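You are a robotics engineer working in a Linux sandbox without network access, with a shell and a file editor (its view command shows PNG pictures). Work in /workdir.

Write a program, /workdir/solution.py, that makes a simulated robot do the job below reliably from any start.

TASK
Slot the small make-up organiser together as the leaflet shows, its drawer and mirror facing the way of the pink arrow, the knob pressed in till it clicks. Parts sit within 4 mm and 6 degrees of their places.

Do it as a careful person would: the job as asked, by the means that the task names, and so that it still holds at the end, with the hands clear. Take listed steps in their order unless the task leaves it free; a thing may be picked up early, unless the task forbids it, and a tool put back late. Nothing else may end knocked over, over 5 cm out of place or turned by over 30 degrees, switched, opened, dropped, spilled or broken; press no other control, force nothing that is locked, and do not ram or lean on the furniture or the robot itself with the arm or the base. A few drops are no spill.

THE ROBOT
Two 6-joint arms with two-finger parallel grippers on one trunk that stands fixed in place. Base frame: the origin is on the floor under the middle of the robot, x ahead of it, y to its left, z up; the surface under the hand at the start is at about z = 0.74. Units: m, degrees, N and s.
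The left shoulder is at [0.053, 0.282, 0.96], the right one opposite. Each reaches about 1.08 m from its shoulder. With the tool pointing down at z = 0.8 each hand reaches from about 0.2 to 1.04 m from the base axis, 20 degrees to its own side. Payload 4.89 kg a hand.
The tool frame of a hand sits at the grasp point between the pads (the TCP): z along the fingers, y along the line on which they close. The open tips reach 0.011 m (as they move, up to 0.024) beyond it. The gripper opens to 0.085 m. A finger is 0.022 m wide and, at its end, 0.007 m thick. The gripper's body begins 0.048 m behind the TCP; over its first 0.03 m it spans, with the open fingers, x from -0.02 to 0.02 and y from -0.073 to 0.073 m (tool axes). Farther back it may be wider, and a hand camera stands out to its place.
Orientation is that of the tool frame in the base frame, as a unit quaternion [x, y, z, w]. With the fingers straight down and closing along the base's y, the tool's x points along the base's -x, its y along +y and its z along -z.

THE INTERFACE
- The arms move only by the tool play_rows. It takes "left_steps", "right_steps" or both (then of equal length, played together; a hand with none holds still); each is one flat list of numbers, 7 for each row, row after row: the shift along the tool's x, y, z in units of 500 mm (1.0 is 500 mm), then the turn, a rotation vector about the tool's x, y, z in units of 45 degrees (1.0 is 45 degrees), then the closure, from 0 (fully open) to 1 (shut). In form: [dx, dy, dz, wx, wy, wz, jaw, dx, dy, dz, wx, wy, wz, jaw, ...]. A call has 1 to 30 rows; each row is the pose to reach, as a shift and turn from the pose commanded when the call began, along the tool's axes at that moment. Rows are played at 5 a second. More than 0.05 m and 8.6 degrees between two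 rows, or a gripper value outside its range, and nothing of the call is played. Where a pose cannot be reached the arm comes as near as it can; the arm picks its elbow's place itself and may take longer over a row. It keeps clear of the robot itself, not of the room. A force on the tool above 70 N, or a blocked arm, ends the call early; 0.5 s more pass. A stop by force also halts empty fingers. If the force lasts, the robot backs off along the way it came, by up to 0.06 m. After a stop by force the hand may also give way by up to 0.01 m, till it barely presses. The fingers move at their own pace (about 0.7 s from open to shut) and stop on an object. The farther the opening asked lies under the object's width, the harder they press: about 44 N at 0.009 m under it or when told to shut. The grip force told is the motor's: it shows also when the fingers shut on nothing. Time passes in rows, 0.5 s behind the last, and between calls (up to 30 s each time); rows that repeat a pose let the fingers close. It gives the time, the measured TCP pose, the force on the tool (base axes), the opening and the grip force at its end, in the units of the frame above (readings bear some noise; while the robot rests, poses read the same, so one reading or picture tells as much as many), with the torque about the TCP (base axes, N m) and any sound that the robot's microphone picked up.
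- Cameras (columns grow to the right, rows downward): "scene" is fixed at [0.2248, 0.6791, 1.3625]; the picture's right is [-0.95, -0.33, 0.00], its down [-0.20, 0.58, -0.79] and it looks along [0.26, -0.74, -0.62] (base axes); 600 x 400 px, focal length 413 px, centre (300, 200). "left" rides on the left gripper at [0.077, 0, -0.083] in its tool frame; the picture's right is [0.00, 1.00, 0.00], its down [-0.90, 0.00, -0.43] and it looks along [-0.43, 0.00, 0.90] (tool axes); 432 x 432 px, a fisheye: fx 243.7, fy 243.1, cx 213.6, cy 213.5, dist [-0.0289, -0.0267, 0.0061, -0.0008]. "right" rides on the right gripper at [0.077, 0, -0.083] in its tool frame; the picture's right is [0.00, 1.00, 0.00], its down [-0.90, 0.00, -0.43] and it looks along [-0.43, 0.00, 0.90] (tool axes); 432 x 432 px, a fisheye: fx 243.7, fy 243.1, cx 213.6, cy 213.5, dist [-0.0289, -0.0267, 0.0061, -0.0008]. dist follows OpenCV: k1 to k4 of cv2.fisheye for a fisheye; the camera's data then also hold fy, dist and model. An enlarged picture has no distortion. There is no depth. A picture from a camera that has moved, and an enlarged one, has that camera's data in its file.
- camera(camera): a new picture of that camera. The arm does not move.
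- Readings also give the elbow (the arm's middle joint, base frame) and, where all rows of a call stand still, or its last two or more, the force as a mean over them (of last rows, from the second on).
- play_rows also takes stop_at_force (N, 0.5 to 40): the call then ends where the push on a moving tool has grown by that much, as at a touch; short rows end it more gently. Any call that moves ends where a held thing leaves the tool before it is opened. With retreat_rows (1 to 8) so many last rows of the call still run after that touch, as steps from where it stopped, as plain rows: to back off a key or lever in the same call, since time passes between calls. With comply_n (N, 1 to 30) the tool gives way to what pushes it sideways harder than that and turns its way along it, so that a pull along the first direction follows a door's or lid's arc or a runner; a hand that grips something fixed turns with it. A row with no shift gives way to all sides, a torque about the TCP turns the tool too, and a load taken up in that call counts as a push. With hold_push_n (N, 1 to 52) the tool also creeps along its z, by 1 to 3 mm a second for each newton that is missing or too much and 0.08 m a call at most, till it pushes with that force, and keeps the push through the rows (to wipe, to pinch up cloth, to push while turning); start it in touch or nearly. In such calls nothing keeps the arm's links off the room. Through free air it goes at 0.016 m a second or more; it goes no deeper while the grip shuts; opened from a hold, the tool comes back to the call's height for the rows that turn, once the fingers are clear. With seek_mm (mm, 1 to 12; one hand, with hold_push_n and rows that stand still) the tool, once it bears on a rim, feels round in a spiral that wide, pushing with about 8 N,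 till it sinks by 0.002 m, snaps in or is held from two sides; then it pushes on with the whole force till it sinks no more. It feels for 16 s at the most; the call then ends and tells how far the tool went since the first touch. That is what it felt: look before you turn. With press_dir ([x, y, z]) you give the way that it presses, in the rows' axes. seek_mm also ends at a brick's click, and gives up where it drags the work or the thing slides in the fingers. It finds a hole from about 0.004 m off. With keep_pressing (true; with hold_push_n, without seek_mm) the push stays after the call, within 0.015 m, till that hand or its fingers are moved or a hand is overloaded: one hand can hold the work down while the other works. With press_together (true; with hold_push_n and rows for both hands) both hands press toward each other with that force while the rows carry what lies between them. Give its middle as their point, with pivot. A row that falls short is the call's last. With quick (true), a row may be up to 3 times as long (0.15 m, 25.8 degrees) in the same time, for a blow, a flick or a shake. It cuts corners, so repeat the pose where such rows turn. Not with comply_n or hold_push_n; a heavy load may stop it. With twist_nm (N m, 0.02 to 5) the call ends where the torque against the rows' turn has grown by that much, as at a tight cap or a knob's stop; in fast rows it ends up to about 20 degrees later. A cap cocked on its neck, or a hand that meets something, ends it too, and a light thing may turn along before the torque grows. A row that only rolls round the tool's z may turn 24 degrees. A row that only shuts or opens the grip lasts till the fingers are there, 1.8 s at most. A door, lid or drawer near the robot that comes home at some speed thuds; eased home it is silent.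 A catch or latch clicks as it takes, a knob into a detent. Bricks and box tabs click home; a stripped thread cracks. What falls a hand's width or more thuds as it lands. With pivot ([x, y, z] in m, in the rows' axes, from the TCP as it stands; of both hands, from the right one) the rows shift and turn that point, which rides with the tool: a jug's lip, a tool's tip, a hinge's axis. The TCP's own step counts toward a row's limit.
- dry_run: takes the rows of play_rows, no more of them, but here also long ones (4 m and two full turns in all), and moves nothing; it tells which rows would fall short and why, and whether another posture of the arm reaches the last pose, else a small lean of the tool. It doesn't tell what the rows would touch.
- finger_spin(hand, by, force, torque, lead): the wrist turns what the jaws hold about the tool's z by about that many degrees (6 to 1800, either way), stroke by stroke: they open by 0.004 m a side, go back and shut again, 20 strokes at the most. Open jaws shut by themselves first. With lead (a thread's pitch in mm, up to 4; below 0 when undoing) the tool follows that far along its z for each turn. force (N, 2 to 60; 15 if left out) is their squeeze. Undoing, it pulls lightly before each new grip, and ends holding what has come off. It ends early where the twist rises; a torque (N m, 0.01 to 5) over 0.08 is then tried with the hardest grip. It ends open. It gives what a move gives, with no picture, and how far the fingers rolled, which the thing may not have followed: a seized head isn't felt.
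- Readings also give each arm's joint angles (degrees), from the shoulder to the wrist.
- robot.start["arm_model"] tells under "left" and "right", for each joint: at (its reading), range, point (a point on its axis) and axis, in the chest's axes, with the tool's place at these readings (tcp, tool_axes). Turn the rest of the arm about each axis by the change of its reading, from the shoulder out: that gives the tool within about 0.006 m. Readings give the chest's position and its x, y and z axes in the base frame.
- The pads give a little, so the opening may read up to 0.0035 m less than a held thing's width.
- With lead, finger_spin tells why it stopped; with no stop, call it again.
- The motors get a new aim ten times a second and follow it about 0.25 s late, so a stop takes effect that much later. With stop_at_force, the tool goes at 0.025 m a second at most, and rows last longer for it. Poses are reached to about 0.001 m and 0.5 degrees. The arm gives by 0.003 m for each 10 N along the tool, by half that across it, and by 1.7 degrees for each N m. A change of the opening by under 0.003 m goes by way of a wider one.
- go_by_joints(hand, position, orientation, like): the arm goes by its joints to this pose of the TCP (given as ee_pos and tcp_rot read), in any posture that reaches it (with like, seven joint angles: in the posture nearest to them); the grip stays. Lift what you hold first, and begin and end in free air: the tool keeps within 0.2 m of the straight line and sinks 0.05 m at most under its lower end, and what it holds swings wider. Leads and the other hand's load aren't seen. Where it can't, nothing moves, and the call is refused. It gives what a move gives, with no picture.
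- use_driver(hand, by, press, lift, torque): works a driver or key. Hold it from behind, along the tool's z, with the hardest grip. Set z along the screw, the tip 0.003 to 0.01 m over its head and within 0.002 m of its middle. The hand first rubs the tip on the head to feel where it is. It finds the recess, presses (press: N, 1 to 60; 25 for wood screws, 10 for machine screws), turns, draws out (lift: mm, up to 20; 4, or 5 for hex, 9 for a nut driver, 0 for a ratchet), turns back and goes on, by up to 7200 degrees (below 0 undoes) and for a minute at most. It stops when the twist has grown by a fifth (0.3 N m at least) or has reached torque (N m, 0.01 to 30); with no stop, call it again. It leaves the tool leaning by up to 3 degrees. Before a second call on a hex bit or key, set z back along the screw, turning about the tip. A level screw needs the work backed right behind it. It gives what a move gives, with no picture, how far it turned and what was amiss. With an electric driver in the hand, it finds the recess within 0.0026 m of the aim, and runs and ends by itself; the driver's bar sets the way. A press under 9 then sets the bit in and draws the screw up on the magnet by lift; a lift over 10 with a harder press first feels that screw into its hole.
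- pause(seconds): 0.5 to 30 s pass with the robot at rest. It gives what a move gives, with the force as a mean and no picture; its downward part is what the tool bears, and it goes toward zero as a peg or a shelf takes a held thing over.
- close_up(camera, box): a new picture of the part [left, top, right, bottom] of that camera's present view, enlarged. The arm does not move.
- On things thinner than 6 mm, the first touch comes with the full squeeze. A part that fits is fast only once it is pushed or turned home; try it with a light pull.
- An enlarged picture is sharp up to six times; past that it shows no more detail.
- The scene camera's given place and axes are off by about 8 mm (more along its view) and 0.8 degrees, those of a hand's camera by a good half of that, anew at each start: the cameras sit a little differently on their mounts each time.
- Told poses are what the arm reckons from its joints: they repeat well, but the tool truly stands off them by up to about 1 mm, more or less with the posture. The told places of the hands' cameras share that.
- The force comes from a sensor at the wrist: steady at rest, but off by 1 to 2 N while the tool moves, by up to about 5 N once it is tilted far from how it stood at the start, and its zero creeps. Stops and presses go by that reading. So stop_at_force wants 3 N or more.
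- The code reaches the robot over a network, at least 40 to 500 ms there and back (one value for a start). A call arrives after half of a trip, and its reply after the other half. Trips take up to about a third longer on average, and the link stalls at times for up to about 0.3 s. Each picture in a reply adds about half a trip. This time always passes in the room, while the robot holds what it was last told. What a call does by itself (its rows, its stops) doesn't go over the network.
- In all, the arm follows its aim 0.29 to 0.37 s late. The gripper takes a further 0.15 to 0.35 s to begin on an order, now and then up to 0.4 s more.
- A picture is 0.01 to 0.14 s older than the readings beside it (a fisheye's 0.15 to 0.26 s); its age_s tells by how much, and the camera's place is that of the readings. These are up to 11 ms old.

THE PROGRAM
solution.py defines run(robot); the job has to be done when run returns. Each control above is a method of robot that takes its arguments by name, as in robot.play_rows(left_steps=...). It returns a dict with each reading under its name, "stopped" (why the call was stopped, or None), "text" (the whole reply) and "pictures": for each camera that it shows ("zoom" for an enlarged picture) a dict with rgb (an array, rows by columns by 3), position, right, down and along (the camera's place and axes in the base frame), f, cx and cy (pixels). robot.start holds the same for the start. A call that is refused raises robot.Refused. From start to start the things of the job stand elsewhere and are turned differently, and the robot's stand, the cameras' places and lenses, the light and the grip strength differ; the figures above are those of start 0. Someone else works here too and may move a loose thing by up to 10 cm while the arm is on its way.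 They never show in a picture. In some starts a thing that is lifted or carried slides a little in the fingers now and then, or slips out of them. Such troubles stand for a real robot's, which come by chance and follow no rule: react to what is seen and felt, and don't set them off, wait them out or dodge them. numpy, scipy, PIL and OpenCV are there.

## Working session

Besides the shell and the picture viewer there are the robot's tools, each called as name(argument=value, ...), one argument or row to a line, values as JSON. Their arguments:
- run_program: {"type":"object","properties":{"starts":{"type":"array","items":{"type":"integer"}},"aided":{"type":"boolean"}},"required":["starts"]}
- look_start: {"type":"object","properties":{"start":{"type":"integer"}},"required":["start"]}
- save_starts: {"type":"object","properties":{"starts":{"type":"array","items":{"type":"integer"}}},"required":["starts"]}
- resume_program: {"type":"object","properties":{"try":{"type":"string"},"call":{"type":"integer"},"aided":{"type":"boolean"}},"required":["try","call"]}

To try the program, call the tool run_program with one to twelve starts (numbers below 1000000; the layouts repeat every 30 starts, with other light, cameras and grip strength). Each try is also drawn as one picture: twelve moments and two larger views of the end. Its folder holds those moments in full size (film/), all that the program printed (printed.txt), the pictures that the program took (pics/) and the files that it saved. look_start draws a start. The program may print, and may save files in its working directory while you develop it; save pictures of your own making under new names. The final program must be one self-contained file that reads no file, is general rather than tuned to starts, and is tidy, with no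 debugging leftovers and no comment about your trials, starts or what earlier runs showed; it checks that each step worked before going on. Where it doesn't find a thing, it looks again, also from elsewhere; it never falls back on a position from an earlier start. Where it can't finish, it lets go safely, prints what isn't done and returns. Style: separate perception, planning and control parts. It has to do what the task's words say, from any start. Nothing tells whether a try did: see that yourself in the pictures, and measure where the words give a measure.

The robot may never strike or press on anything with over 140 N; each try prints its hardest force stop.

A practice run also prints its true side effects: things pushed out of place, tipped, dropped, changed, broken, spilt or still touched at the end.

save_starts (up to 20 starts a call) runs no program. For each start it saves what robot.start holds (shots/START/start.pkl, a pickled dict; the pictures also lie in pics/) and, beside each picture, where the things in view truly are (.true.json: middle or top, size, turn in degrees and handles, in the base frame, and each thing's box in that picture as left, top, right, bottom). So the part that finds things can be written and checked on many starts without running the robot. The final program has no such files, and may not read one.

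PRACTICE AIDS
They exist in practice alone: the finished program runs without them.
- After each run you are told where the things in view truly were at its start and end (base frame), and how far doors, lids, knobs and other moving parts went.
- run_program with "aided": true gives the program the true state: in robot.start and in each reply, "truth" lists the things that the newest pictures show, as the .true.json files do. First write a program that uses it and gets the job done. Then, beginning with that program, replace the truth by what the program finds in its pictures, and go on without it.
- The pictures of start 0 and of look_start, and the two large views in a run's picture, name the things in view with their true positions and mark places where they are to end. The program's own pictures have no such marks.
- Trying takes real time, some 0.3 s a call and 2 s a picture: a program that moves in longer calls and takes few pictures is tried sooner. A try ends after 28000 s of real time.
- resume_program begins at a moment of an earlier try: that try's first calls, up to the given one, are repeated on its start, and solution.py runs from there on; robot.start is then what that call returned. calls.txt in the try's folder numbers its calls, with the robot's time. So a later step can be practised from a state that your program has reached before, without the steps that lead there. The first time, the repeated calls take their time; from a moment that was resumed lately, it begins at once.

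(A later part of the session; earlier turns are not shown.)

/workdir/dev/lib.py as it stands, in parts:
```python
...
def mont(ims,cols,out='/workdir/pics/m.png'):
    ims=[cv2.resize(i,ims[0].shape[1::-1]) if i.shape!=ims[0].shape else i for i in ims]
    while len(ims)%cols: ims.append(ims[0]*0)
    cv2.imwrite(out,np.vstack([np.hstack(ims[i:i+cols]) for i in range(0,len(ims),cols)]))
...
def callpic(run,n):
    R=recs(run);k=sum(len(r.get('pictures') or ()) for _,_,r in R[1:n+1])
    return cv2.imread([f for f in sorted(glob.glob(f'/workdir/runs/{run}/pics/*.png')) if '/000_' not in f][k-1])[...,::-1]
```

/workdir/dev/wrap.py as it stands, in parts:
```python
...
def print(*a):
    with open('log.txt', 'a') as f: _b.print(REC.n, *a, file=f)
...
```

```bash
cd /workdir && grep -n "fallen" src/*.py | grep -v "def \|#D" ; sed -n '/next: cover/,/^521/p' runs/018_start9/log.txt | cut -c1-230 | head -90
```

```text
src/15_scene.py:32:        self.fallen = None
src/15_scene.py:101:        part.local = part.fallen = shift(z=TABLE_Z + 6 * MM - part.corners()[:, 2].min()) @ part.local
src/27_fallen.py:4:# Perception: finding a part that has fallen, however it lies
src/27_fallen.py:86:    obvious = [part.fallen, scene.floor.world @ part.goal]
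src/32_regrasp.py:4:# Planning: picking a fallen part up, and passing it from hand to hand
src/32_regrasp.py:45:    """The (side, grasp) pairs by which a fallen part can be picked up, those that need least passing on first."""
src/45_lookout.py:135:        middle = apply(part.fallen, part.shape.corners).mean(0)
src/45_lookout.py:145:                if fit_fallen(views, hand.grey, self.scene, part, spot):
src/45_lookout.py:147:            part.local = part.fallen
src/45_lookout.py:174:            self.scene.mark_fallen(part)
src/45_lookout.py:190:        elif part.fallen is not None:
src/50_job.py:250:        if not part.fallen:
src/50_job.py:252:        self.lookout.find_fallen(part)
src/50_job.py:274:                self.scene.mark_fallen(hand.load)
416 == checkpoint call 416 t=821.2 next: cover
422 track cover 0.74 [0.43 0.15 0.27]
425 between 0.76 0.71 44
426 grip left 0.0 0.0149 [1.  0.1 1.8] [-0.3  -0.31 -0.43  0.07 -0.25 -0.24]
434    fits [0.79, 0.8] [0.46, 0.62] [-0.16 -0.25]
434 measure floor [-0.16  4.93 -0.73  0.2 ] part [-0.19  0.02  1.59 -0.05  0.24 -0.07] miss [ -1.13  -5.25 132.71  -0.24 -20.67  -0.22]
438    fits [0.81, 0.81] [0.46, 0.5] [-0.2  -0.16]
438 measure floor [-0.26 -0.3   0.22 -0.06] part [-2.9   0.08  0.08 -0.07  0.15 -0.05] miss [ -2.04  -0.12 132.11  -0.22 -20.94  -0.3 ]
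441 down [-0.12  0.58 44.9   0.45 -0.34  0.38] True [-0.2  0.9 -0.5]
442 rub ["left joints allow a turn about the tool's z of: [120.0, -220.0]"] [ 0.4 -0.1  1.4]
442 rubbed [-0.57  0.75 32.42  0.39  0.23  0.3 ]
443 down [-0.74  0.49 30.74  0.47  0.3   0.39] True [0.3 0.  1.5]
444 rub ["left joints allow a turn about the tool's z of: [120.0, -220.0]"] [ 1.5 -0.4  4.1]
444 rubbed [-0.62  0.52 30.8   0.3   0.15  0.14]
445 down [-0.28  0.36 30.79  0.22  0.07  0.14] True [1.2 0.  1.8]
448    fits [0.71, 0.79] [0.6, 0.53] [0.08 0.06]
448 measure floor [ 3.53  2.68  1.03 -0.79] part [-2.27  0.29 -1.29 -0.03  0.87 -0.06] miss [-5.89 -2.22 28.47  0.26  1.    0.87]
452    fits [0.78, 0.82] [0.42, 0.55] [-0.36  0.01]
452 measure floor [-0.52 -0.24 -0.67 -0.15] part [-1.57  0.31  0.81  0.18 -0.84  0.01] miss [ -1.58   1.12 118.27   0.06 -22.17   0.11]
454 down [ -0.41   0.36  74.19  -0.06 -20.02   0.18] True [-0.2  0.4  1.3]
455 rub ["left joints allow a turn about the tool's z of: [110.0, -230.0]"] [0.4 1.1 0.5]
455 rubbed [ -0.22   0.45  64.48  -0.06 -20.     0.26]
456 down [-1.01 -0.24 48.33 -0.01 -1.59  0.22] True [0.1 0.9 0.6]
457 rub ["left joints allow a turn about the tool's z of: [120.0, -220.0]"] [0.7 1.2 4. ]
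457 rubbed [-1.51  0.18 45.53  0.17 -0.94  0.06]
458 down [-0.43 -0.28 44.44  0.19  0.03  0.06] True [1.2 1.1 0.7]
461    fits [0.64, 0.75] [0.47, 0.53] [0.35 0.25]
461 measure floor [ 7.8  -0.08  0.64 -0.62] part [ 4.01 -0.05 -1.63  0.04 -4.4  -0.03] miss [-4.03 -0.32 42.17  0.27 -4.29  0.64]
465    fits [0.83, 0.81] [0.36, 0.42] [-0.05  0.03]
465 measure floor [-0.21 -0.1  -0.24 -0.33] part [ 1.22  0.43  0.87  0.24  2.19 -0.04] miss [ -0.04   0.48 119.22   0.1  -18.74   0.12]
467 down [ -0.11   0.55  74.77   0.4  -20.23  -0.12] True [0.8 0.5 1.3]
468 rub ["left joints allow a turn about the tool's z of: [110.0, -230.0]"] [0.3 0.6 0.7]
468 rubbed [ -0.61   0.36  61.17   0.4  -20.23  -0.12]
469 down [-0.    0.71 45.63  0.32 -0.05  0.13] True [1.7 0.2 1.3]
470 rub ["left joints allow a turn about the tool's z of: [120.0, -220.0]"] [1.4 0.6 4.6]
470 rubbed [ 0.47  0.66 45.52  0.23 -0.13 -0.03]
471 down [ 0.27 -0.22 44.1   0.07  0.03 -0.11] True [0.4 0.7 0.5]
474    fits [0.56, 0.73] [0.4, 0.49] [0.49 0.19]
474 measure floor [ 3.96 -0.9   0.29 -0.81] part [ 0.26  0.13  1.81  0.07  0.23 -0.  ] miss [-3.24  0.68 45.62  0.18  0.34  0.7 ]
474 Trying again: the cover does not go in.
482    fits [0.76, 0.84] [0.37, 0.47] [0.03 0.04]
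482 measure floor [ 0.49 -0.67 -0.14 -0.41] part [ 0.62  0.   -1.3   0.15 -0.67 -0.03] miss [  0.4    0.59 129.31   0.09 -21.9   -0.03]
484 down [  0.88   0.78  75.13   0.09 -20.76  -0.03] True [0.  0.9 0.2]
485 rub ["left joints allow a turn about the tool's z of: [110.0, -230.0]"] [0.5 2.  0.7]
485 rubbed [  0.16   0.77  61.35   0.25 -20.75   0.13]
486 down [-0.44  0.51 46.58  0.28  0.07  0.18] True [1.9 0.4 1.4]
487 rub ["left joints allow a turn about the tool's z of: [120.0, -220.0]"] [1.7 0.8 4.6]
487 rubbed [ 0.5   1.22 45.73  0.68 -0.34  0.02]
488 down [-0.21  0.26 45.3  -0.21  0.07  0.03] True [ 0.4 -0.2  0. ]
491    fits [0.44, 0.71] [0.36, 0.43] [0.02 0.37]
491 measure floor [ 3.01 -1.47 -0.27 -1.91] part [ 0.16 -0.1   1.29 -0.03 -0.67 -0.11] miss [-2.8   1.51 46.85 -0.22 -0.54  1.83]
495    fits [0.78, 0.84] [0.45, 0.41] [-0.09 -0.29]
495 measure floor [ 0.71 -1.85  0.06 -1.04] part [ 0.61 -0.25  0.14  0.03  1.1  -0.03] miss [ -0.27   1.09 117.83  -0.88 -19.37   1.05]
497 down [ -0.09   0.4   76.03  -0.05 -20.99  -0.02] True [0.4 1.3 0.2]
498 rub ["left joints allow a turn about the tool's z of: [110.0, -230.0]"] [0.8 2.1 0.8]
498 rubbed [ -0.21   0.5   68.03  -0.04 -20.97   0.07]
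499 down [ 0.66  0.01 55.37  0.52 -8.16  0.27] True [ 1.1  1.  -1.6]
500 rub ["left joints allow a turn about the tool's z of: [120.0, -230.0]"] [1.2 1.2 4.2]
500 rubbed [ 0.13  1.21 52.86  1.17 -7.98  0.26]
501 down [ 0.23  0.63 47.5  -0.32 -0.88  0.09] True [0.9 0.1 2.7]
504    fits [0.53, 0.66] [0.53, 0.4] [-0.21  0.01]
504 measure floor [ 2.89 -3.34  0.22 -2.26] part [ 0.12  0.03 -0.07 -0.02 -0.59  0.01] miss [-2.44  3.84 47.22 -0.27 -1.47  2.35]
508    fits [0.78, 0.85] [0.41, 0.48] [-0.16  0.06]
508 measure floor [ 0.62 -1.49 -0.5  -1.1 ] part [ 0.08  0.02 -0.22  0.13 -0.5  -0.01] miss [  1.81   2.59 117.75  -0.96 -19.54   1.25]
512    fits [0.78, 0.87] [0.48, 0.4] [-0.15 -0.22]
512 measure floor [ 0.19 -0.29  0.08 -0.08] part [ 0.39  0.06 -0.17  0.16 -0.24 -0.06] miss [  1.41   0.11 117.46  -0.44 -20.09   0.05]
514 down [  0.7    0.71  76.8    0.18 -20.96   0.03] True [ 0.7  1.9 -0.1]
515 rub ["left joints allow a turn about the tool's z of: [110.0, -230.0]"] [0.8 1.6 1.2]
515 rubbed [  1.01   0.56  69.19   0.18 -20.95   0.12]
516 down [ 0.2   0.8  55.3   0.67 -7.79  0.24] True [ 0.6  1.  -0.6]
517 rub ["left joints allow a turn about the tool's z of: [110.0, -230.0]"] [0.9 1.1 2.8]
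517 rubbed [-0.06  1.53 52.17  1.15 -7.6   0.3 ]
518 down [ 0.09  0.46 47.83  0.25 -0.51  0.04] True [1.4 1.1 2.4]
521    fits [0.5, 0.65] [0.45, 0.47] [-0.16 -0.05]
```

```bash
cd /workdir && sed -i 's/if not part.fallen:/if part.fallen is None:/' src/50_job.py; for s in 12 20 27; do echo "# $s"; sed -n '/next: cover/,/next: mirror/p' runs/018_start$s/log.txt | grep -v "fits\| rub \[" | cut -c1-200 ; done; cat dev/replay.py | head -60; python3 - <<'EOF'
exec(open('/workdir/dev/lib.py').read())
import inspect
print(open('/workdir/dev/lib.py').read())
EOF
```

```text
# 12
421 == checkpoint call 421 t=800.4 next: cover
427 track cover 0.76 [ 1.81 -0.09 -0.03]
430 between 0.85 0.75 53
431 grip left 0.0 0.0149 [ 0.5 -0.5  0.1] [-0.74  0.12  0.07  0.11 -0.   -0.28]
438 measure floor [-0.81  5.11 -0.22  0.44] part [-2.36 -0.01  0.71  0.06  0.32 -0.09] miss [ -2.1   -4.57 129.76   0.1  -20.72  -0.74]
442 measure floor [-0.11 -0.18 -0.05 -0.  ] part [ 1.38 -0.02  0.14  0.03 -0.04 -0.11] miss [  1.04   0.4  130.33  -0.19 -21.09  -0.27]
445 down [-0.43  0.15  0.65  0.08  0.1  -0.13] True [ 1.6 -0.2  0.4]
448 measure floor [ 0.03  0.08  0.49 -0.16] part [ 0.25  0.14  0.53  0.   -0.17 -0.01] miss [-0.18  0.17  0.68  0.12 -0.05  0.03]
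451 == checkpoint call 451 t=862.5 next: mirror
# 20
359 == checkpoint call 359 t=644.6 next: cover
365 track cover 0.72 [0.01 1.12 0.05]
368 between 0.47 0.59 19
369 grip left 0.0 0.0148 [ 0.2 -0.2  0.2] [-0.22 -0.41 -0.23 -0.11 -0.12  0.25]
376 measure floor [-0.3   5.06 -0.33 -0.2 ] part [ 0.76  0.19  0.69 -0.06  0.02  0.11] miss [  0.77  -3.79 130.91   0.12 -20.99   0.17]
380 measure floor [ 0.01 -0.11 -0.01 -0.01] part [ 0.07 -0.01  0.   -0.03  0.01  0.04] miss [ -0.16   0.35 130.85   0.08 -20.97   0.22]
383 down [-0.03 -0.13  5.57 -0.35 -0.36 -0.36] True [-0.1  0.4  1.6]
384 rubbed [ 0.33 -0.19  5.48 -0.27 -0.44 -0.44]
385 down [ 0.54  0.07  5.43  0.06  0.04 -0.2 ] True [ 0.  -0.4  0.5]
386 rubbed [ 0.48 -0.07  0.21 -0.02 -0.04 -0.2 ]
387 down [ 0.35 -0.18  0.24  0.14 -0.04 -0.03] True [ 0.2 -0.6  1.1]
390 measure floor [ 0.96 -1.09  0.47  0.25] part [ 0.31  0.19  1.12 -0.02  0.09  0.02] miss [-0.34  1.06  0.89  0.17  0.03 -0.27]
393 == checkpoint call 393 t=710.6 next: mirror
# 27
360 == checkpoint call 360 t=717.2 next: cover
366 track cover 0.7 [-0.21  2.22  0.02]
369 between 0.41 0.56 14
370 grip left 0.0 0.0147 [-0.5  0.7  0.3] [-0.09 -0.41 -0.03  0.01  0.11  0.29]
377 measure floor [ 0.74  6.27 -0.74 -1.24] part [ 0.59  0.07  0.89 -0.08  0.15  0.18] miss [ -0.03  -5.6  132.37  -0.15 -20.64   1.23]
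381 measure floor [ 0.08 -0.02  0.    0.07] part [-0.01  0.02 -0.01 -0.05  0.06  0.08] miss [ -0.46  -0.02 132.19   0.1  -20.92   0.16]
384 down [ 0.5   0.04  0.36  0.14  0.03 -0.29] True [-0.6 -0.4  1.4]
387 measure floor [ 0.32 -0.46  0.27 -0.12] part [ 0.07  0.1   0.69 -0.02 -0.33  0.02] miss [ 0.28  0.57  0.77  0.15 -0.28 -0.15]
390 == checkpoint call 390 t=778.2 next: mirror
"""replay.py RUN [cur] : re-run a recorded try offline; keeps all Fits in FITS (use exec from other scripts)"""
import pickle,sys,cv2,numpy as np,os
def records(run):
    f=open(f'/workdir/runs/{run}/rec.pkl','rb');out=[]
    while True:
        try: out.append(pickle.load(f))
        except Exception: return out
PICS={}
def index(run):
    import glob
    for f in glob.glob(f'/workdir/runs/{run}/pics/*.png'): PICS[int(cv2.imread(f).sum())]=f
def unpack(r):
    r=dict(r)
    if r.get('pictures'): r['pictures']={k:{**p,'rgb':cv2.imread(PICS[p['rgb']])[...,::-1].copy() if p['rgb'] in PICS else print('no pic') or np.zeros((432,432,3),np.uint8)} for k,p in r['pictures'].items()}
    return r
class Stop(BaseException): pass
class Replay:
    replay=1
    class Refused(Exception): pass
    def __init__(s,run,upto): index(run);s.run=run;s.recs=records(run);s.start=unpack(s.recs[0][2]);s.i=0;s.upto=upto
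    def __getattr__(s,name):
        def call(**kw):
            s.i+=1
            if s.i>=len(s.recs) or G['REC'].n>s.upto: raise Stop
            n,k,r=s.recs[s.i]
            if n!=name: print('DIVERGED at',G['REC'].n,n,name);raise Stop
            if 'refused' in r: raise s.Refused(r['refused'])
            return unpack(r)
        return call
G={};SHOTS=[]
def overlay(view,items,screens=(),s=1,gain=None):
    rgb=view.lens['rgb'];gain=gain or 220/max(60,np.percentile(rgb,98))
    im=np.clip(rgb[...,::-1]*gain,0,255).astype(np.uint8);im=cv2.resize(im,None,fx=s,fy=s,interpolation=cv2.INTER_CUBIC)
    for k,it in enumerate(items):
        p,d=view.visible_edges(it,[*items,*screens])
        for u in view.pixels(G['apply'](it.world,p)):
            cv2.circle(im,tuple(int(round(x)) for x in ((u+.5)*s-.5)*16),8,[(0,0,255),(0,255,0),(255,255,0)][k%3],-1,cv2.LINE_AA,4)
    return im
def mont(ims,cols,out='/workdir/pics/m.png'):
    ims=[cv2.resize(i,ims[0].shape[1::-1]) if i.shape!=ims[0].shape else i for i in ims]
    while len(ims)%cols: ims.append(ims[0]*0)
    cv2.imwrite(out,np.vstack([np.hstack(ims[i:i+cols]) for i in range(0,len(ims),cols)]))
def replay(run,upto=1e9,cur=False,show=(),s=1,quiet=True):
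    exec(open('/workdir/solution.py' if cur else f'/workdir/runs/{run}/solution.py').read(),G)
    G['print']=lambda *a,**k:print(G['REC'].n,*a,**k) if not quiet or G['REC'].n in show else None
    F=G['Fit'];init=F.__init__;shots={}
    def hook(self,*a,**k):
        init(self,*a,**k);n=G['REC'].n
        if n in show:
            its=self.items if "only" in sys.argv else [i for i in dict.fromkeys(self.screens) if "hand" not in i.name and "rack" not in i.name]
            shots[n]=[overlay(v,its,self.screens,s) for v in self.views] if n not in shots or "first" not in sys.argv else shots[n]
            for im in shots[n]: cv2.putText(im,f'{run} {n}',(4,14),0,.45,(0,255,255))
    F.__init__=hook
    try: G['run'](Replay(run,upto))
    except Stop: pass
    return [im for n in shots for im in shots[n]]
if __name__=='__main__':
    a=[x for x in sys.argv[1:] if ':' in x];ims=[];s=2 if 'big' in sys.argv else 1
    for x in a:
        run,show=x.split(':');show=[int(k) for k in show.split(',')]
import glob,pickle,sys,time,json
exec(''.join(open(f).read() for f in sorted(glob.glob('/workdir/src/*.py'))))
np.set_printoptions(precision=2,suppress=True,linewidth=200)
def load(n): return pickle.load(open(f'/workdir/runs/{n}.pkl','rb'))
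def tw(a,b): return twist_between(a,b)*[1000,1000,1000,1,1,1]
def overlay(view,items,screens=(),s=1,gain=1.4):
    im=np.clip(view.lens['rgb'][...,::-1]*gain,0,255).astype(np.uint8);im=cv2.resize(im,None,fx=s,fy=s,interpolation=cv2.INTER_CUBIC)
    for k,it in enumerate(items):
        p,d=view.visible_edges(it,[*items,*screens])
        for u in view.pixels(apply(it.world,p)):
            cv2.circle(im,tuple(int(round(x)) for x in ((u+.5)*s-.5)*16),10,[(0,0,255),(0,255,0),(255,255,0)][k%3],-1,cv2.LINE_AA,4)
    return im
def mont(ims,cols,out='/workdir/pics/m.png'):
    ims=[cv2.resize(i,ims[0].shape[1::-1]) if i.shape!=ims[0].shape else i for i in ims]
    while len(ims)%cols: ims.append(ims[0]*0)
    cv2.imwrite(out,np.vstack([np.hstack(ims[i:i+cols]) for i in range(0,len(ims),cols)]))
def fmt(p): return f"[{p[0,3]*1000:.1f} {p[1,3]*1000:.1f} {p[2,3]*1000:.1f} yaw {heading(p):.1f} tilt {np.degrees(np.arccos(np.clip(p[2,2],-1,1))):.1f}]"
def recs(run):
    f=open(f'/workdir/runs/{run}/rec.pkl','rb');out=[]
    while True:
        try: out.append(pickle.load(f))
        except Exception: return out
def callpic(run,n):
    R=recs(run);k=sum(len(r.get('pictures') or ()) for _,_,r in R[1:n+1])
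    return cv2.imread([f for f in sorted(glob.glob(f'/workdir/runs/{run}/pics/*.png')) if '/000_' not in f][k-1])[...,::-1]
```

```bash
cd /workdir && export OMP_NUM_THREADS=1; python3 - <<'EOF'
exec(open('/workdir/dev/lib.py').read())
ims=[]
for n in (436,437,438,446,447,448,459,460,461):
    im=callpic('018_start9',n); g=220/np.percentile(im,98); im=np.clip(im[...,::-1]*g,0,255).astype(np.uint8).copy(); cv2.putText(im,str(n),(4,14),0,.5,(0,255,255)); ims.append(im)
mont(ims,3)
EOF
```

```text
(no output)
```

View /workdir/pics/m.png

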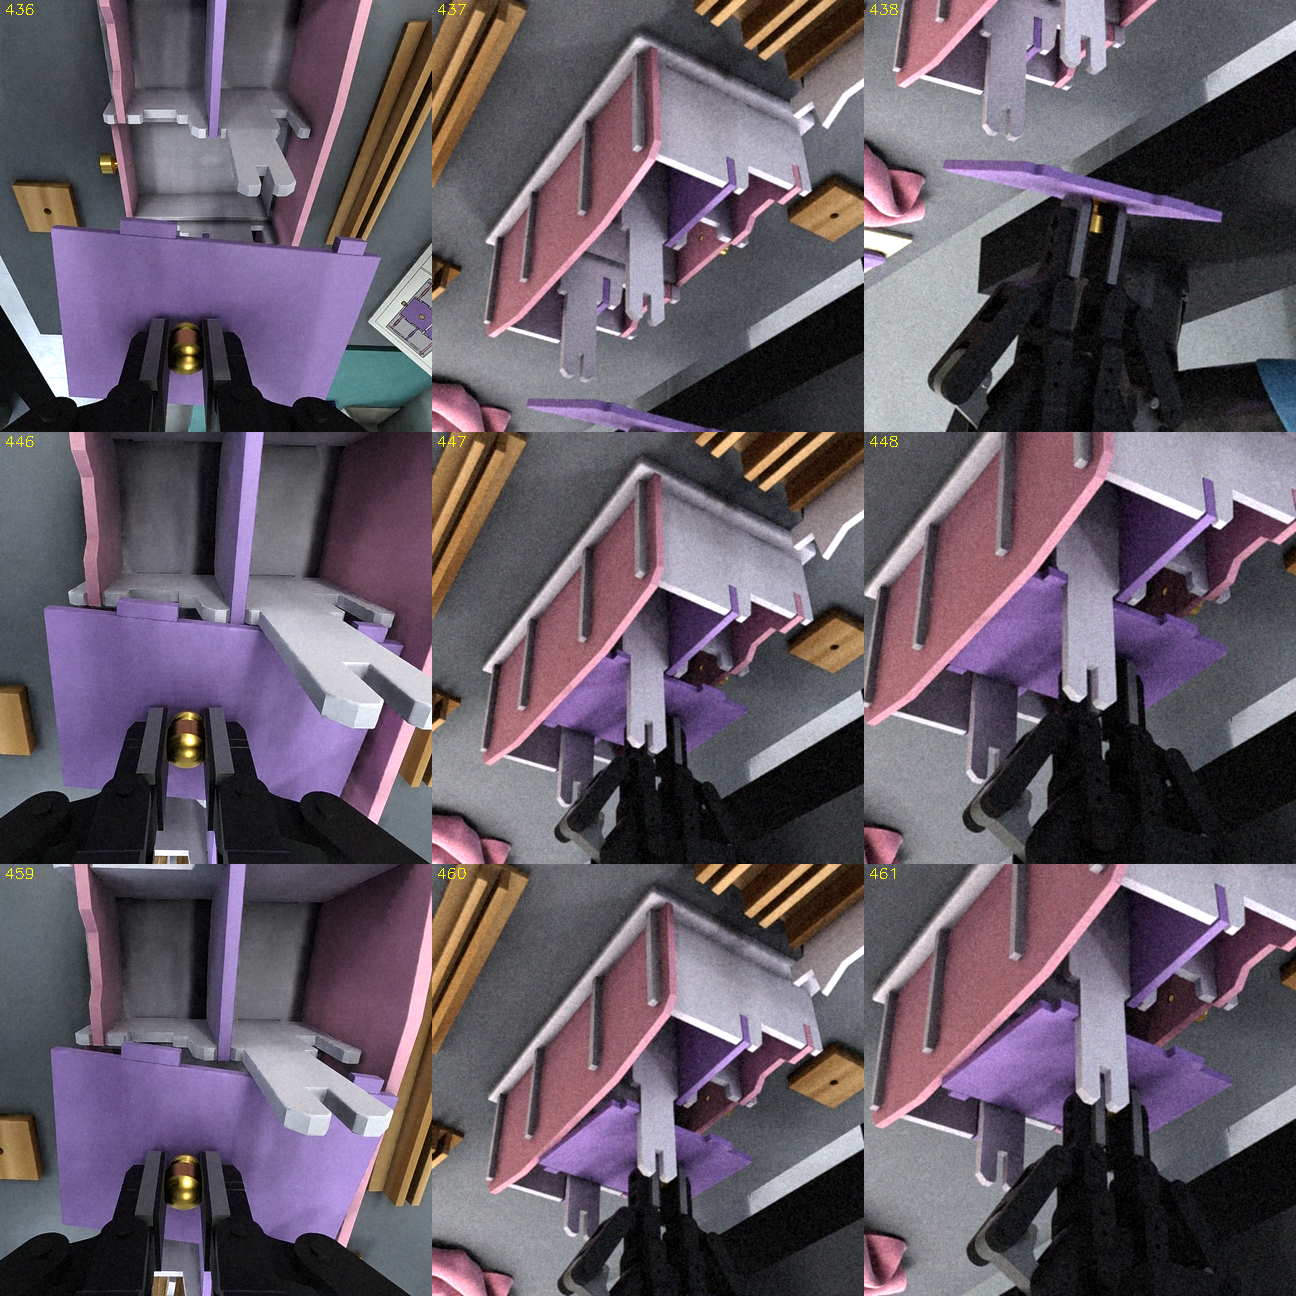

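```bash
cd /workdir && export OMP_NUM_THREADS=1; cat src/20_vision.py; timeout 560 python3 dev/replay.py 018_start9:422,425,434 only
```

```text
# =============================================================================
# Perception: fitting shapes to the edges in pictures
# =============================================================================

CAMERA_CASE = 0.045
FAINTEST_EDGE = 0.012


def slack(x=0.0, y=0.0, z=0.0, about_x=0.0, about_y=0.0, about_z=0.0):
    """How far a node may be off, in mm and degrees along its own axes."""
    return np.array([x * MM, y * MM, z * MM, about_x, about_y, about_z])


def camera_pose(picture):
    axes = np.c_[picture["right"], picture["down"], picture["along"]]
    return pose(picture["position"], Rotation.from_matrix(axes).as_matrix())


def project(lens, points):
    """Pixels of points given in the camera's frame."""
    flat = points[..., :2]
    if lens.get("model") == "fisheye":
        radius = np.linalg.norm(flat, axis=-1, keepdims=True) + 1e-12
        angle = np.arctan2(radius, points[..., 2:])
        flat = flat / radius * angle * np.polyval([*lens["dist"][::-1], 1], np.minimum(angle, 1.3) ** 2)
    else:
        flat = flat / np.maximum(points[..., 2:], 1e-3)
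    return flat * (lens["f"], lens.get("fy", lens["f"])) + (lens["cx"] - 0.5, lens["cy"] - 0.5)


def sample(image, pixels, interpolation=cv2.INTER_LINEAR):
    """Image values at an array of pixels with at least two leading axes."""
    grid = pixels.reshape(len(pixels), -1, 2).astype(np.float32)
    values = cv2.remap(image, grid, None, interpolation, borderMode=cv2.BORDER_REPLICATE)
    return values.reshape(pixels.shape[:-1] + image.shape[2:])


def sectors(normals):
    """To which of eight directions each normal is nearest."""
    return np.round(np.arctan2(normals[..., 1], normals[..., 0]) / np.pi * 8).astype(int) % 8


class View:
    """A picture together with the node of the camera that took it."""

    def __init__(self, picture, camera):
        self.lens, self.camera = picture, camera
        self.image = cv2.GaussianBlur(picture["rgb"].astype(np.float32), (0, 0), 0.8)

    def pixels(self, points):
        return project(self.lens, apply(inverse(self.camera.world), points))

    def contains(self, pixels, border=4):
        return ((pixels > border) & (pixels < np.array(self.image.shape[1::-1]) - 1 - border)).all(-1)

    def unhidden(self, points, screens):
        """Which points lie in the picture with none of the screens before them."""
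        eye = self.camera.world[:3, 3]
        seen = self.contains(self.pixels(points))
        starts, ends = points + unit(eye - points) * 0.6 * MM, eye - unit(eye - points) * CAMERA_CASE
        for screen in screens:
            back = inverse(screen.world)
            seen[seen] = ~screen.shape.blocks(apply(back, starts[seen]), apply(back, ends[seen]))
        return seen

    def visible_edges(self, item, screens):
        """Edge samples of an item, in its own frame, that this view shows."""
        frame = item.world
        points, directions = item.shape.contour(apply(inverse(frame), self.camera.world[:3, 3]))
        seen = self.unhidden(apply(frame, points), {item, *screens})
        return points[seen], directions[seen]

    def edge_normals(self, frame, points, directions):
        """Pixels of edge samples, and the directions across the edges there."""
        pixels = self.pixels(apply(frame, points))
        along = unit(self.pixels(apply(frame, points + directions * 0.1 * MM)) - pixels)
        return pixels, along[:, ::-1] * (1, -1)

    def edge_layers(self, radius, known=()):
        """For eight directions, how clear an edge across it lies near each pixel, save those of known things."""
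        slopes = np.stack([cv2.Sobel(self.image, -1, *order, scale=1 / 8) for order in ((1, 0), (0, 1))], -1)
        level = np.linalg.norm(self.image, axis=2) + 30
        contrast = np.array([np.linalg.norm(slopes @ way.astype(np.float32), axis=2) / level
                             for way in ellipse(0, 0, 1, 1, 16)[:8]])
        contrast = np.maximum(contrast - np.roll(contrast, 4, 0) - FAINTEST_EDGE / 2, 0)
        for thing in known:
            pixels, normals = self.edge_normals(thing.world, *self.visible_edges(thing, known))
            for pixel, sector in zip(pixels.round().astype(int).tolist(), sectors(normals)):
                for near in (-1, 0, 1):
                    cv2.circle(contrast[(sector + near) % 8], pixel, 4, 0, -1)
        window = np.ones((2 * int(radius) + 1,) * 2, np.uint8)
        return np.array([cv2.dilate(layer / (layer + 0.03), window) for layer in contrast])

    def scale(self, point):
        """Pixels per metre at a point."""
        return self.lens["f"] / np.linalg.norm(point - self.camera.world[:3, 3])

    def contrast_across(self, pixels, normals, offsets):
        """Relative change of colour per pixel, at offsets along the normals."""
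        steps = np.r_[offsets[0] - 0.5, offsets, offsets[-1] + 0.5]
        line = pixels[:, None] + steps[:, None] * normals[:, None]
        along = (normals[:, ::-1] * (1, -1))[:, None]
        profile = sum(sample(self.image, line + k * along, cv2.INTER_CUBIC) for k in (-1.6, 0, 1.6)) / 3
        change = np.linalg.norm(profile[:, 2:] - profile[:, :-2], axis=2)
        return change / (np.linalg.norm(profile, axis=2).mean(1, keepdims=True) + 30)

    def nearest_edges(self, pixels, normals, reach):
        """Offset along each normal to the most likely edge, and its contrast."""
        offsets = np.arange(-np.ceil(reach) - 0.5, np.ceil(reach) + 0.6, 0.5)
        contrast = self.contrast_across(pixels, normals, offsets)
        before, here, after = contrast[:, :-2], contrast[:, 1:-1], contrast[:, 2:]
        peaks = np.where((here >= before) & (here > after), here, 0)
        merit = peaks / (peaks + 0.06) * np.exp(-(offsets[1:-1] / reach) ** 2)
        best = np.arange(len(pixels)), merit.argmax(1)
        fraction = 0.5 * (after[best] - before[best]) / (2 * here[best] - before[best] - after[best] + 1e-9)
        return offsets[1:-1][best[1]] + 0.5 * np.clip(fraction, -1, 1), peaks[best]


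class Fit:
    """Moves the free nodes until the items' edges lie on those in the views.

    free maps nodes to their slack; screens are the nodes that may hide edges;
    reaches are the search distances (mm) of the successive rounds.
    """

    def __init__(self, views, items, free, screens=(), reaches=(3, 2, 1.2, 0.8)):
        self.views, self.items, self.screens = views, items, [*items, *screens]
        self.nodes = list(free)
        self.scale = np.concatenate([free[node] for node in self.nodes])
        self.origins = [node.local for node in self.nodes]
        self.state = np.zeros(len(self.scale))
        self.information = np.eye(len(self.scale))
        for reach in reaches:
            self.matches = [match for view in views for item in items
                            for match in self._match(view, item, reach * MM)]
            for _ in range(4):
                self._improve()

    def _match(self, view, item, reach):
        points, directions = view.visible_edges(item, self.screens)
        if len(points):
            pixels, normals = view.edge_normals(item.world, points, directions)
            distance = np.linalg.norm(apply(item.world, points) - view.camera.world[:3, 3], axis=1)
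            reach = np.clip(reach * view.lens["f"] / np.median(distance), 2, 40)
            offsets, contrast = view.nearest_edges(pixels, normals, reach)
            trust = np.where(contrast > FAINTEST_EDGE, contrast / (contrast + 0.03), 0)
            yield view, item, points, pixels + offsets[:, None] * normals, normals, trust, reach

    def _improve(self):
        self.information, pull = np.eye(len(self.scale)), -self.state
        for view, item, points, targets, normals, trust, reach in self.matches:
            placed = apply(item.world, points)
            pixels = view.pixels(placed)
            misses = ((targets - pixels) * normals).sum(1)
            slope = np.stack([((view.pixels(placed + axis * 1e-5) - pixels) * normals).sum(1) / 1e-5
                              for axis in (X, Y, Z)], 1)
            columns = []
            for node in self.nodes:
                frame = node.world
                sign = int(item.rides_on(node)) - int(view.camera.rides_on(node))
                lever = np.radians(np.cross(placed - frame[:3, 3], slope))
                columns += [sign * slope @ frame[:3, :3], sign * lever @ frame[:3, :3]]
            jacobian = np.hstack(columns) * self.scale
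            weights = 0.5 * trust / (1 + (misses / max(0.7, 0.25 * reach)) ** 2)
            self.information = self.information + jacobian.T @ (jacobian * weights[:, None])
            pull = pull + jacobian.T @ (weights * misses)
        self.state = self.state + np.linalg.solve(self.information, pull)
        for node, origin, twist in zip(self.nodes, self.origins, (self.state * self.scale).reshape(-1, 6)):
            node.local = origin @ motion(twist)

    def undo(self):
        for node, origin in zip(self.nodes, self.origins):
            node.local = origin

    def _hits(self, view):
        """For each visible edge sample, the clearness of the picture's edge on it, and its normal."""
        hits = [np.zeros((0, 3))]
        for its_view, item, points, targets, normals, trust, reach in self.matches:
            if view in (None, its_view):
                misses = ((targets - its_view.pixels(apply(item.world, points))) * normals).sum(1)
                hits.append(np.c_[trust * (np.abs(misses) < max(1.0, 0.5 * reach)), normals])
        return np.vstack(hits)

    def clearness(self):
        hits = self._hits(None)
        return float(hits[:, 0].sum() / max(len(hits), 12))

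    def evidence(self, doubt):
        """The summed clearness of all edge samples, less a toll on each."""
        return float((self._hits(None)[:, 0] - doubt).sum())

    def agreement(self, view=None):
        """Share of the edge samples that lie on edges, in the direction in which it is lowest."""
        hits = self._hits(view)
        weights = (hits[:, 1:] @ ellipse(0, 0, 1, 1).T) ** 2
        return float(((hits[:, 0] > 0) @ weights / np.maximum(weights.sum(0), 3)).min())


def edge_scores(view, items, frame, twists, screens, step):
    """How well the items' edges would lie on a view's edges after each of many motions of a frame."""
    samples = [(inverse(frame) @ item.world, *view.visible_edges(item, [*items, *screens])) for item in items]
    points = np.vstack([apply(local, its_points) for local, its_points, _ in samples])
    directions = np.vstack([its_directions @ local[:3, :3].T for local, _, its_directions in samples])
    if len(points) < 12:
        return np.zeros(len(twists))
    chosen = np.linspace(0, len(points) - 1, min(len(points), 240)).astype(int)
    points, (_, normals) = points[chosen], view.edge_normals(frame, points[chosen], directions[chosen])
    to_camera = inverse(view.camera.world) @ frame
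    layers = view.edge_layers(0.6 * step * view.scale(apply(frame, points.mean(0))))
    scores = []
    for chunk in np.array_split(twists, len(twists) // 2000 + 1):
        axes = to_camera[:3, :3] @ Rotation.from_rotvec(chunk[:, 3:], degrees=True).as_matrix()
        pixels = project(view.lens, points @ axes.transpose(0, 2, 1) + apply(to_camera, chunk[:, None, :3]))
        cells = np.clip(pixels + 0.5, 0, len(view.image) - 1).astype(int)
        scores.append(layers[sectors(normals), cells[..., 1], cells[..., 0]].mean(1))
    return np.concatenate(scores)


def sweep(views, items, node, room, screens, step=2 * MM, refine=True):
    """Try a grid of poses within a node's slack, and keep the one that puts most edges on edges."""
    radius = np.mean([np.linalg.norm(item.corners() - node.world[:3, 3], axis=1) for item in items])
    steps = np.repeat([step, np.degrees(step / radius)], 3)
    twists = np.array(list(itertools.product(*[np.arange(-(r // s), r // s + 1) * s for r, s in zip(room, steps)])))
    scores = np.mean([edge_scores(view, items, node.world, twists, screens, step) for view in views], axis=0)
    remoteness = np.linalg.norm(twists / np.maximum(room, 1e-9), axis=1)
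    best = motion(twists[np.argmax(scores - 0.02 * remoteness)])
    node.local = node.local @ (inverse(best) if node is views[0].camera else best)
    if refine:
        sweep(views, items, node, 1.4 * steps * (room > 0), screens, step / 3, False)


def best_fit(views, items, free, screens, search, reach=1.5):
    """Fit once from where the free nodes are and once from where a search puts them; keep the better."""
    origins, trials = {node: node.local for node in free}, []
    for prepare in (None, search):
        for node, origin in origins.items():
            node.local = origin
        if prepare:
            prepare()
        fit = Fit(views, items, free, screens, np.geomspace(reach if prepare else 3, 0.9, 4))
        trials.append((sum(map(fit.agreement, views)), fit, {node: node.local for node in free}))
    _, fit, places = max(trials, key=lambda trial: trial[0])
    for node, local in places.items():
        node.local = local
    return fit


def fit_on_table(view, items, root, screens, room, depth_doubt=0):
    """Slide and turn a group over the table, by up to room (mm), and tell how well it then fits a view."""
    stand, camera = Node(pose(root.world[:3, 3])), view.camera.local
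    root.attach(stand)
    search = functools.partial(sweep, [view], items, stand, slack(room, room, about_z=0.6 * room), screens,
                               (2 + depth_doubt / 3) * MM)
    free = {stand: slack(4, 4, about_z=2), view.camera: slack(z=depth_doubt)}
    agreement = best_fit([view], items, free, screens, search, 1.5 + depth_doubt).agreement()
    root.attach(None)
    view.camera.local = camera
    return agreement


def fit_over_floor(own, side, detail, scene, hold, screens):
    """Fit the organiser and a held part to the holding hand's view and two views from the side.

    Tells how well the organiser fits.
    """
    floor = scene.floor
    built, held = scene.group(floor), scene.group(hold)
    floor.local = shift(*floor.world[:2, 3], TABLE_Z + FLOOR_THICKNESS) @ turn(Z, heading(floor.world))
    free = {floor: slack(3, 3, 0.5, 0.05, 0.05, 1), side.camera: slack(1.5, 1.5, 1.5, 0.2, 0.2, 0.2)}

    def floor_pushed():
        sweep([side], built, floor, slack(21, 21, about_z=8), screens, refine=False)
        sweep([own], built, floor, slack(5, 5, about_z=2.5), screens)
        sweep([side], built, side.camera, slack(5, 5), screens)

    def part_slid():
        sweep([detail], held, hold, slack(15, 0, 25, about_y=20), screens)

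    fit = best_fit([own, side], built, free, screens, floor_pushed)
    agreement = (fit.agreement(own) + fit.agreement(side)) / 2
    first, camera = [round(fit.agreement(v), 2) for v in fit.views], side.camera.local  #D
    free = {hold: slack(3, 0.4, 3, 0.15, 3, 0.15), side.camera: slack(0.5, 0.5)}
    fit = (  #D
    best_fit([own, detail], held, free, screens, part_slid)
    )  #D
    print("   fits", first, [round(fit.agreement(v), 2) for v in fit.views], tw(camera, side.camera.local)[:2])  #D
    return agreement
422 track cover 0.74 [0.43 0.15 0.27]
425 between 0.76 0.71 44
434    fits [0.79, 0.8] [0.46, 0.62] [-0.16 -0.25]
434 measure floor [-0.16  4.93 -0.73  0.2 ] part [-0.19  0.02  1.59 -0.05  0.24 -0.07] miss [ -1.13  -5.25 132.71  -0.24 -20.67  -0.22]
```

View /workdir/pics/m.png

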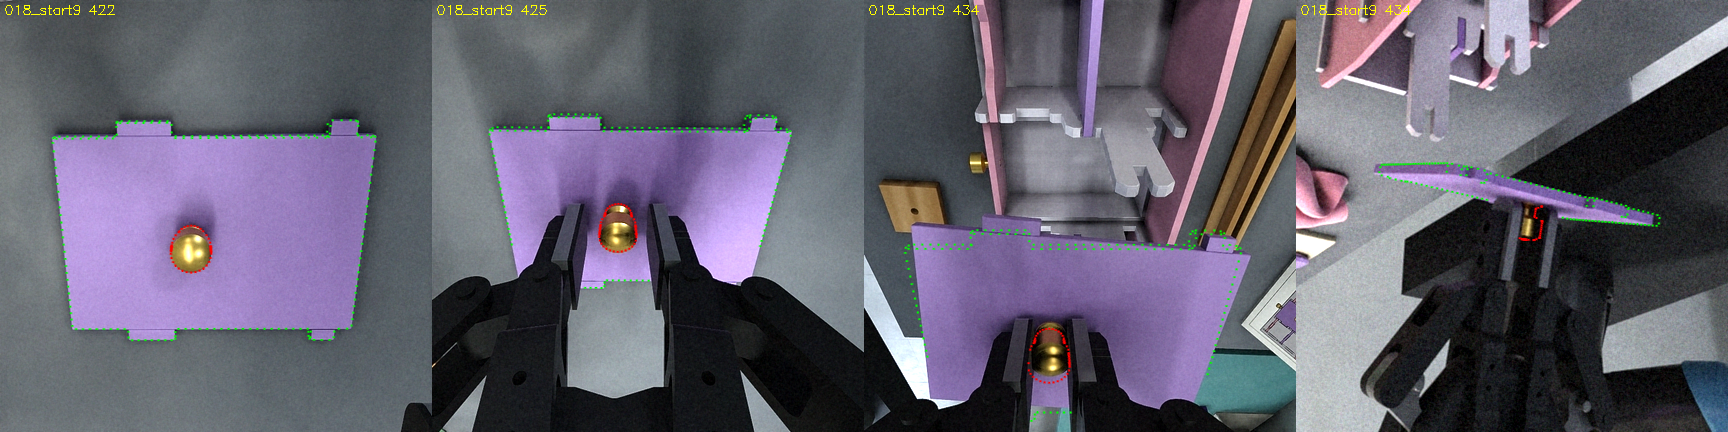

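```bash
cd /workdir && sed -n '/next: drawer/,/next: knob/p' runs/018_start12/log.txt | grep -v " rub \[" | cut -c1-170 ; sed -n '/next: second divider/,/next: first pocket/p' runs/018_start9/log.txt | grep -v " rub \[" | cut -c1-170
```

```text
310 == checkpoint call 310 t=574.1 next: drawer
316 track drawer 0.89 [-0.32  1.71 -0.17]
319 between 0.85 0.73 78
320 grip right 0.0 0.0048 [ 0.3 -0.1  0.6] [-0.66  0.09  0.01  0.08  0.08  0.02]
327    fits [0.75, 0.9] [0.79, 0.81] [0.16 0.06]
327 measure floor [ 0.62  1.63 -1.06  0.29] part [-0.15  0.57 -0.54 -0.14  0.12  0.02] miss [ -0.33  -0.61 165.13  -0.23   0.36  -0.25]
329 down [  0.81   0.72 138.22   0.26  -0.13  -0.25] True [0.1 0.  1.9]
330 rubbed [  0.87   1.31 137.43   0.66  -0.21  -0.25]
331 down [  0.21   0.85 135.95   0.58  -0.29  -0.34] True [ 0.3 -0.1  1.5]
332 rubbed [  0.2    0.54 124.11  -0.15   0.28   0.07]
333 down [-0.1   0.28 74.16  0.5  -0.37  0.23] True [0.1 0.8 1. ]
336    fits [0.59, 0.86] [0.87, 0.82] [-0.01 -0.81]
336 measure floor [ 0.46  0.53  1.42 -0.03] part [ 1.79  0.18  1.32  0.53 -3.63 -0.04] miss [ 1.22 -0.17 74.07  1.11 -4.    0.2 ]
340    fits [0.61, 0.87] [0.76, 0.59] [ 0.12 -0.33]
340 measure floor [ 0.62 -0.45 -0.77 -0.06] part [-0.36  0.12 -0.57  0.11  0.07 -0.04] miss [ -0.93   0.43 153.31   0.29  -0.31  -0.24]
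342 down [-0.21  0.08 76.45  0.13 -0.15 -0.23] True [0.4 0.2 1.5]
343 rubbed [ 0.34 -0.06 75.94  0.22 -0.22  0.17]
344 down [-0.6   0.34 75.15  0.22  0.1   0.09] True [-0.3  0.4  2.1]
345 rubbed [-0.71 -0.33 74.8  -0.02  0.02  0.26]
346 down [-1.4   0.13 73.39  0.06  0.26  0.17] True [0.2 0.  0.1]
349    fits [0.6, 0.87] [0.7, 0.88] [ 0.32 -0.16]
349 measure floor [-0.31  0.67  0.4   0.19] part [ 3.11  0.05  1.85  0.05 -5.27  0.11] miss [ 2.04 -0.5  74.82  0.11 -4.99  0.09]
353    fits [0.75, 0.9] [0.79, 0.79] [ 0.38 -0.75]
353 measure floor [ 0.3  -0.98 -0.44  0.01] part [-1.23 -0.11 -1.67 -0.12  0.06  0.04] miss [ -0.99   0.97 151.51  -0.62   0.4   -0.1 ]
355 down [  0.79   0.46 138.34   0.34  -0.25  -0.33] True [ 0.2 -0.3  0.3]
356 rubbed [  0.22   0.97 137.52   0.51  -0.08  -0.19]
357 down [  0.49   0.45 136.38   0.19  -0.25  -0.24] True [ 0.2 -0.1  0.6]
358 rubbed [  0.53   0.31 135.72   0.42  -0.17  -0.34]
359 down [  0.62   0.9  134.25   0.25  -0.33  -0.41] True [ 0.5 -0.4  0.9]
362    fits [0.6, 0.87] [0.34, 0.82] [1.01 0.71]
362 measure floor [ 0.13  1.38 -0.45 -0.06] part [ 5.17  0.17  1.01  0.17 -6.05  0.04] miss [  5.46  -0.37 135.74   0.42  -6.47  -0.32]
366    fits [0.8, 0.88] [0.8, 0.73] [ 0.26 -0.36]
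366 measure floor [-0.52 -0.76  0.41  0.11] part [-2.45 -0.14 -0.14 -0.03  0.21 -0.02] miss [ -2.58   0.27 151.25  -0.74   0.37   0.08]
366 Trying again: the drawer does not go in.
374    fits [0.78, 0.87] [0.83, 0.79] [ 0.19 -0.64]
374 measure floor [ 0.21 -0.04 -0.11 -0.02] part [ 0.01 -0.09 -0.09 -0.15  0.03 -0.02] miss [ -1.2    0.23 164.79  -0.27   0.23  -0.  ]
377 down [-0.2  -0.2  -0.71  0.14 -0.02  0.03] True [0.1 0.  1.5]
380    fits [0.86, 0.89] [0.95, 0.83] [ 0.14 -0.04]
380 measure floor [-0.2   0.83  0.06 -0.03] part [ 0.33 -0.07  0.12 -0.05  0.04  0.02] miss [ 0.34 -1.09 -0.66  0.1   0.05  0.08]
383 == checkpoint call 383 t=721.4 next: knob
198 == checkpoint call 198 t=389.6 next: second divider
201 track narrow rack 0.85 [-0.51 -0.04  0.14]
201 in rack 0.75 0.83
204 between 0.86 0.75 186
205 grip right 0.0 0.0048 [ 0.  -0.3  0. ] [-0.66 -0.3  -0.09  0.02  0.08  0.2 ]
212    fits [0.84, 0.84] [1.0, 0.91] [ 0.37 -0.13]
212 measure floor [-0.66 -1.93 -0.28  0.05] part [ 0.7   0.17  0.36 -0.   -0.03  0.01] miss [  0.96   2.46 111.87   0.04   0.08   0.34]
216    fits [0.83, 0.85] [1.0, 0.85] [ 0.48 -0.17]
216 measure floor [-0.08  0.    0.31  0.02] part [-0.05  0.07 -0.28  0.04 -0.02 -0.01] miss [  0.16   0.45 111.46   0.08   0.08   0.31]
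219 down [ 0.44  0.01 -0.13  0.08 -0.09 -0.26] True [0.8 0.  0.2]
222    fits [0.85, 0.83] [0.97, 0.62] [ 0.3  -0.03]
222 measure floor [ 0.51 -0.18  0.14 -0.16] part [-2.75  0.05  0.2   0.    1.89  0.02] miss [-2.82  0.45 -0.1   0.04  1.82 -0.09]
226    fits [0.86, 0.85] [1.0, 0.87] [ 0.35 -0.12]
226 measure floor [ 0.02 -0.01 -0.23  0.05] part [ 2.78 -0.03  0.57  0.02 -1.9   0.01] miss [ 3.77 -0.74 99.28 -0.09 -2.09 -0.21]
230    fits [0.86, 0.85] [1.0, 0.83] [ 0.09 -0.05]
230 measure floor [-0.36  0.11 -0.41  0.02] part [ 0.04  0.04 -0.1   0.02 -0.04  0.05] miss [ 0.12 -0.21 99.33  0.08  0.03 -0.17]
233 down [ 0.1   0.07  0.73  0.08  0.03 -0.17] True [ 0.7 -0.3  0.4]
236    fits [0.84, 0.84] [0.69, 0.72] [0.04 0.06]
236 measure floor [ 0.2  -0.09  0.07 -0.06] part [-3.33 -0.11 -0.62 -0.05  2.02 -0.07] miss [-3.43  0.14  0.03  0.05  2.06 -0.18]
240    fits [0.82, 0.85] [1.0, 0.8] [ 0.21 -0.05]
240 measure floor [-0.3   0.05  0.39  0.09] part [ 3.24  0.05  0.77  0.02 -2.06  0.01] miss [ 3.09  0.25 98.56  0.31 -1.96 -0.26]
240 Trying again: the second divider does not go in.
248    fits [0.83, 0.85] [1.0, 0.8] [ 0.17 -0.09]
248 measure floor [ 0.43  0.2  -0.01 -0.04] part [-0.04  0.09 -0.23  0.04  0.13  0.01] miss [ -0.45  -0.06 111.76   0.01   0.06   0.27]
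251 down [ 0.09 -0.31  0.06 -0.07 -0.01 -0.22] True [ 0.5 -0.1  0.5]
254    fits [0.85, 0.83] [0.97, 0.58] [ 0.39 -0.04]
254 measure floor [-0.11 -0.59 -0.31 -0.04] part [-2.   -0.02 -0.38  0.01  1.11  0.05] miss [-1.81  0.32 -0.01 -0.07  1.1  -0.13]
257 == checkpoint call 257 t=495.3 next: first pocket front
```

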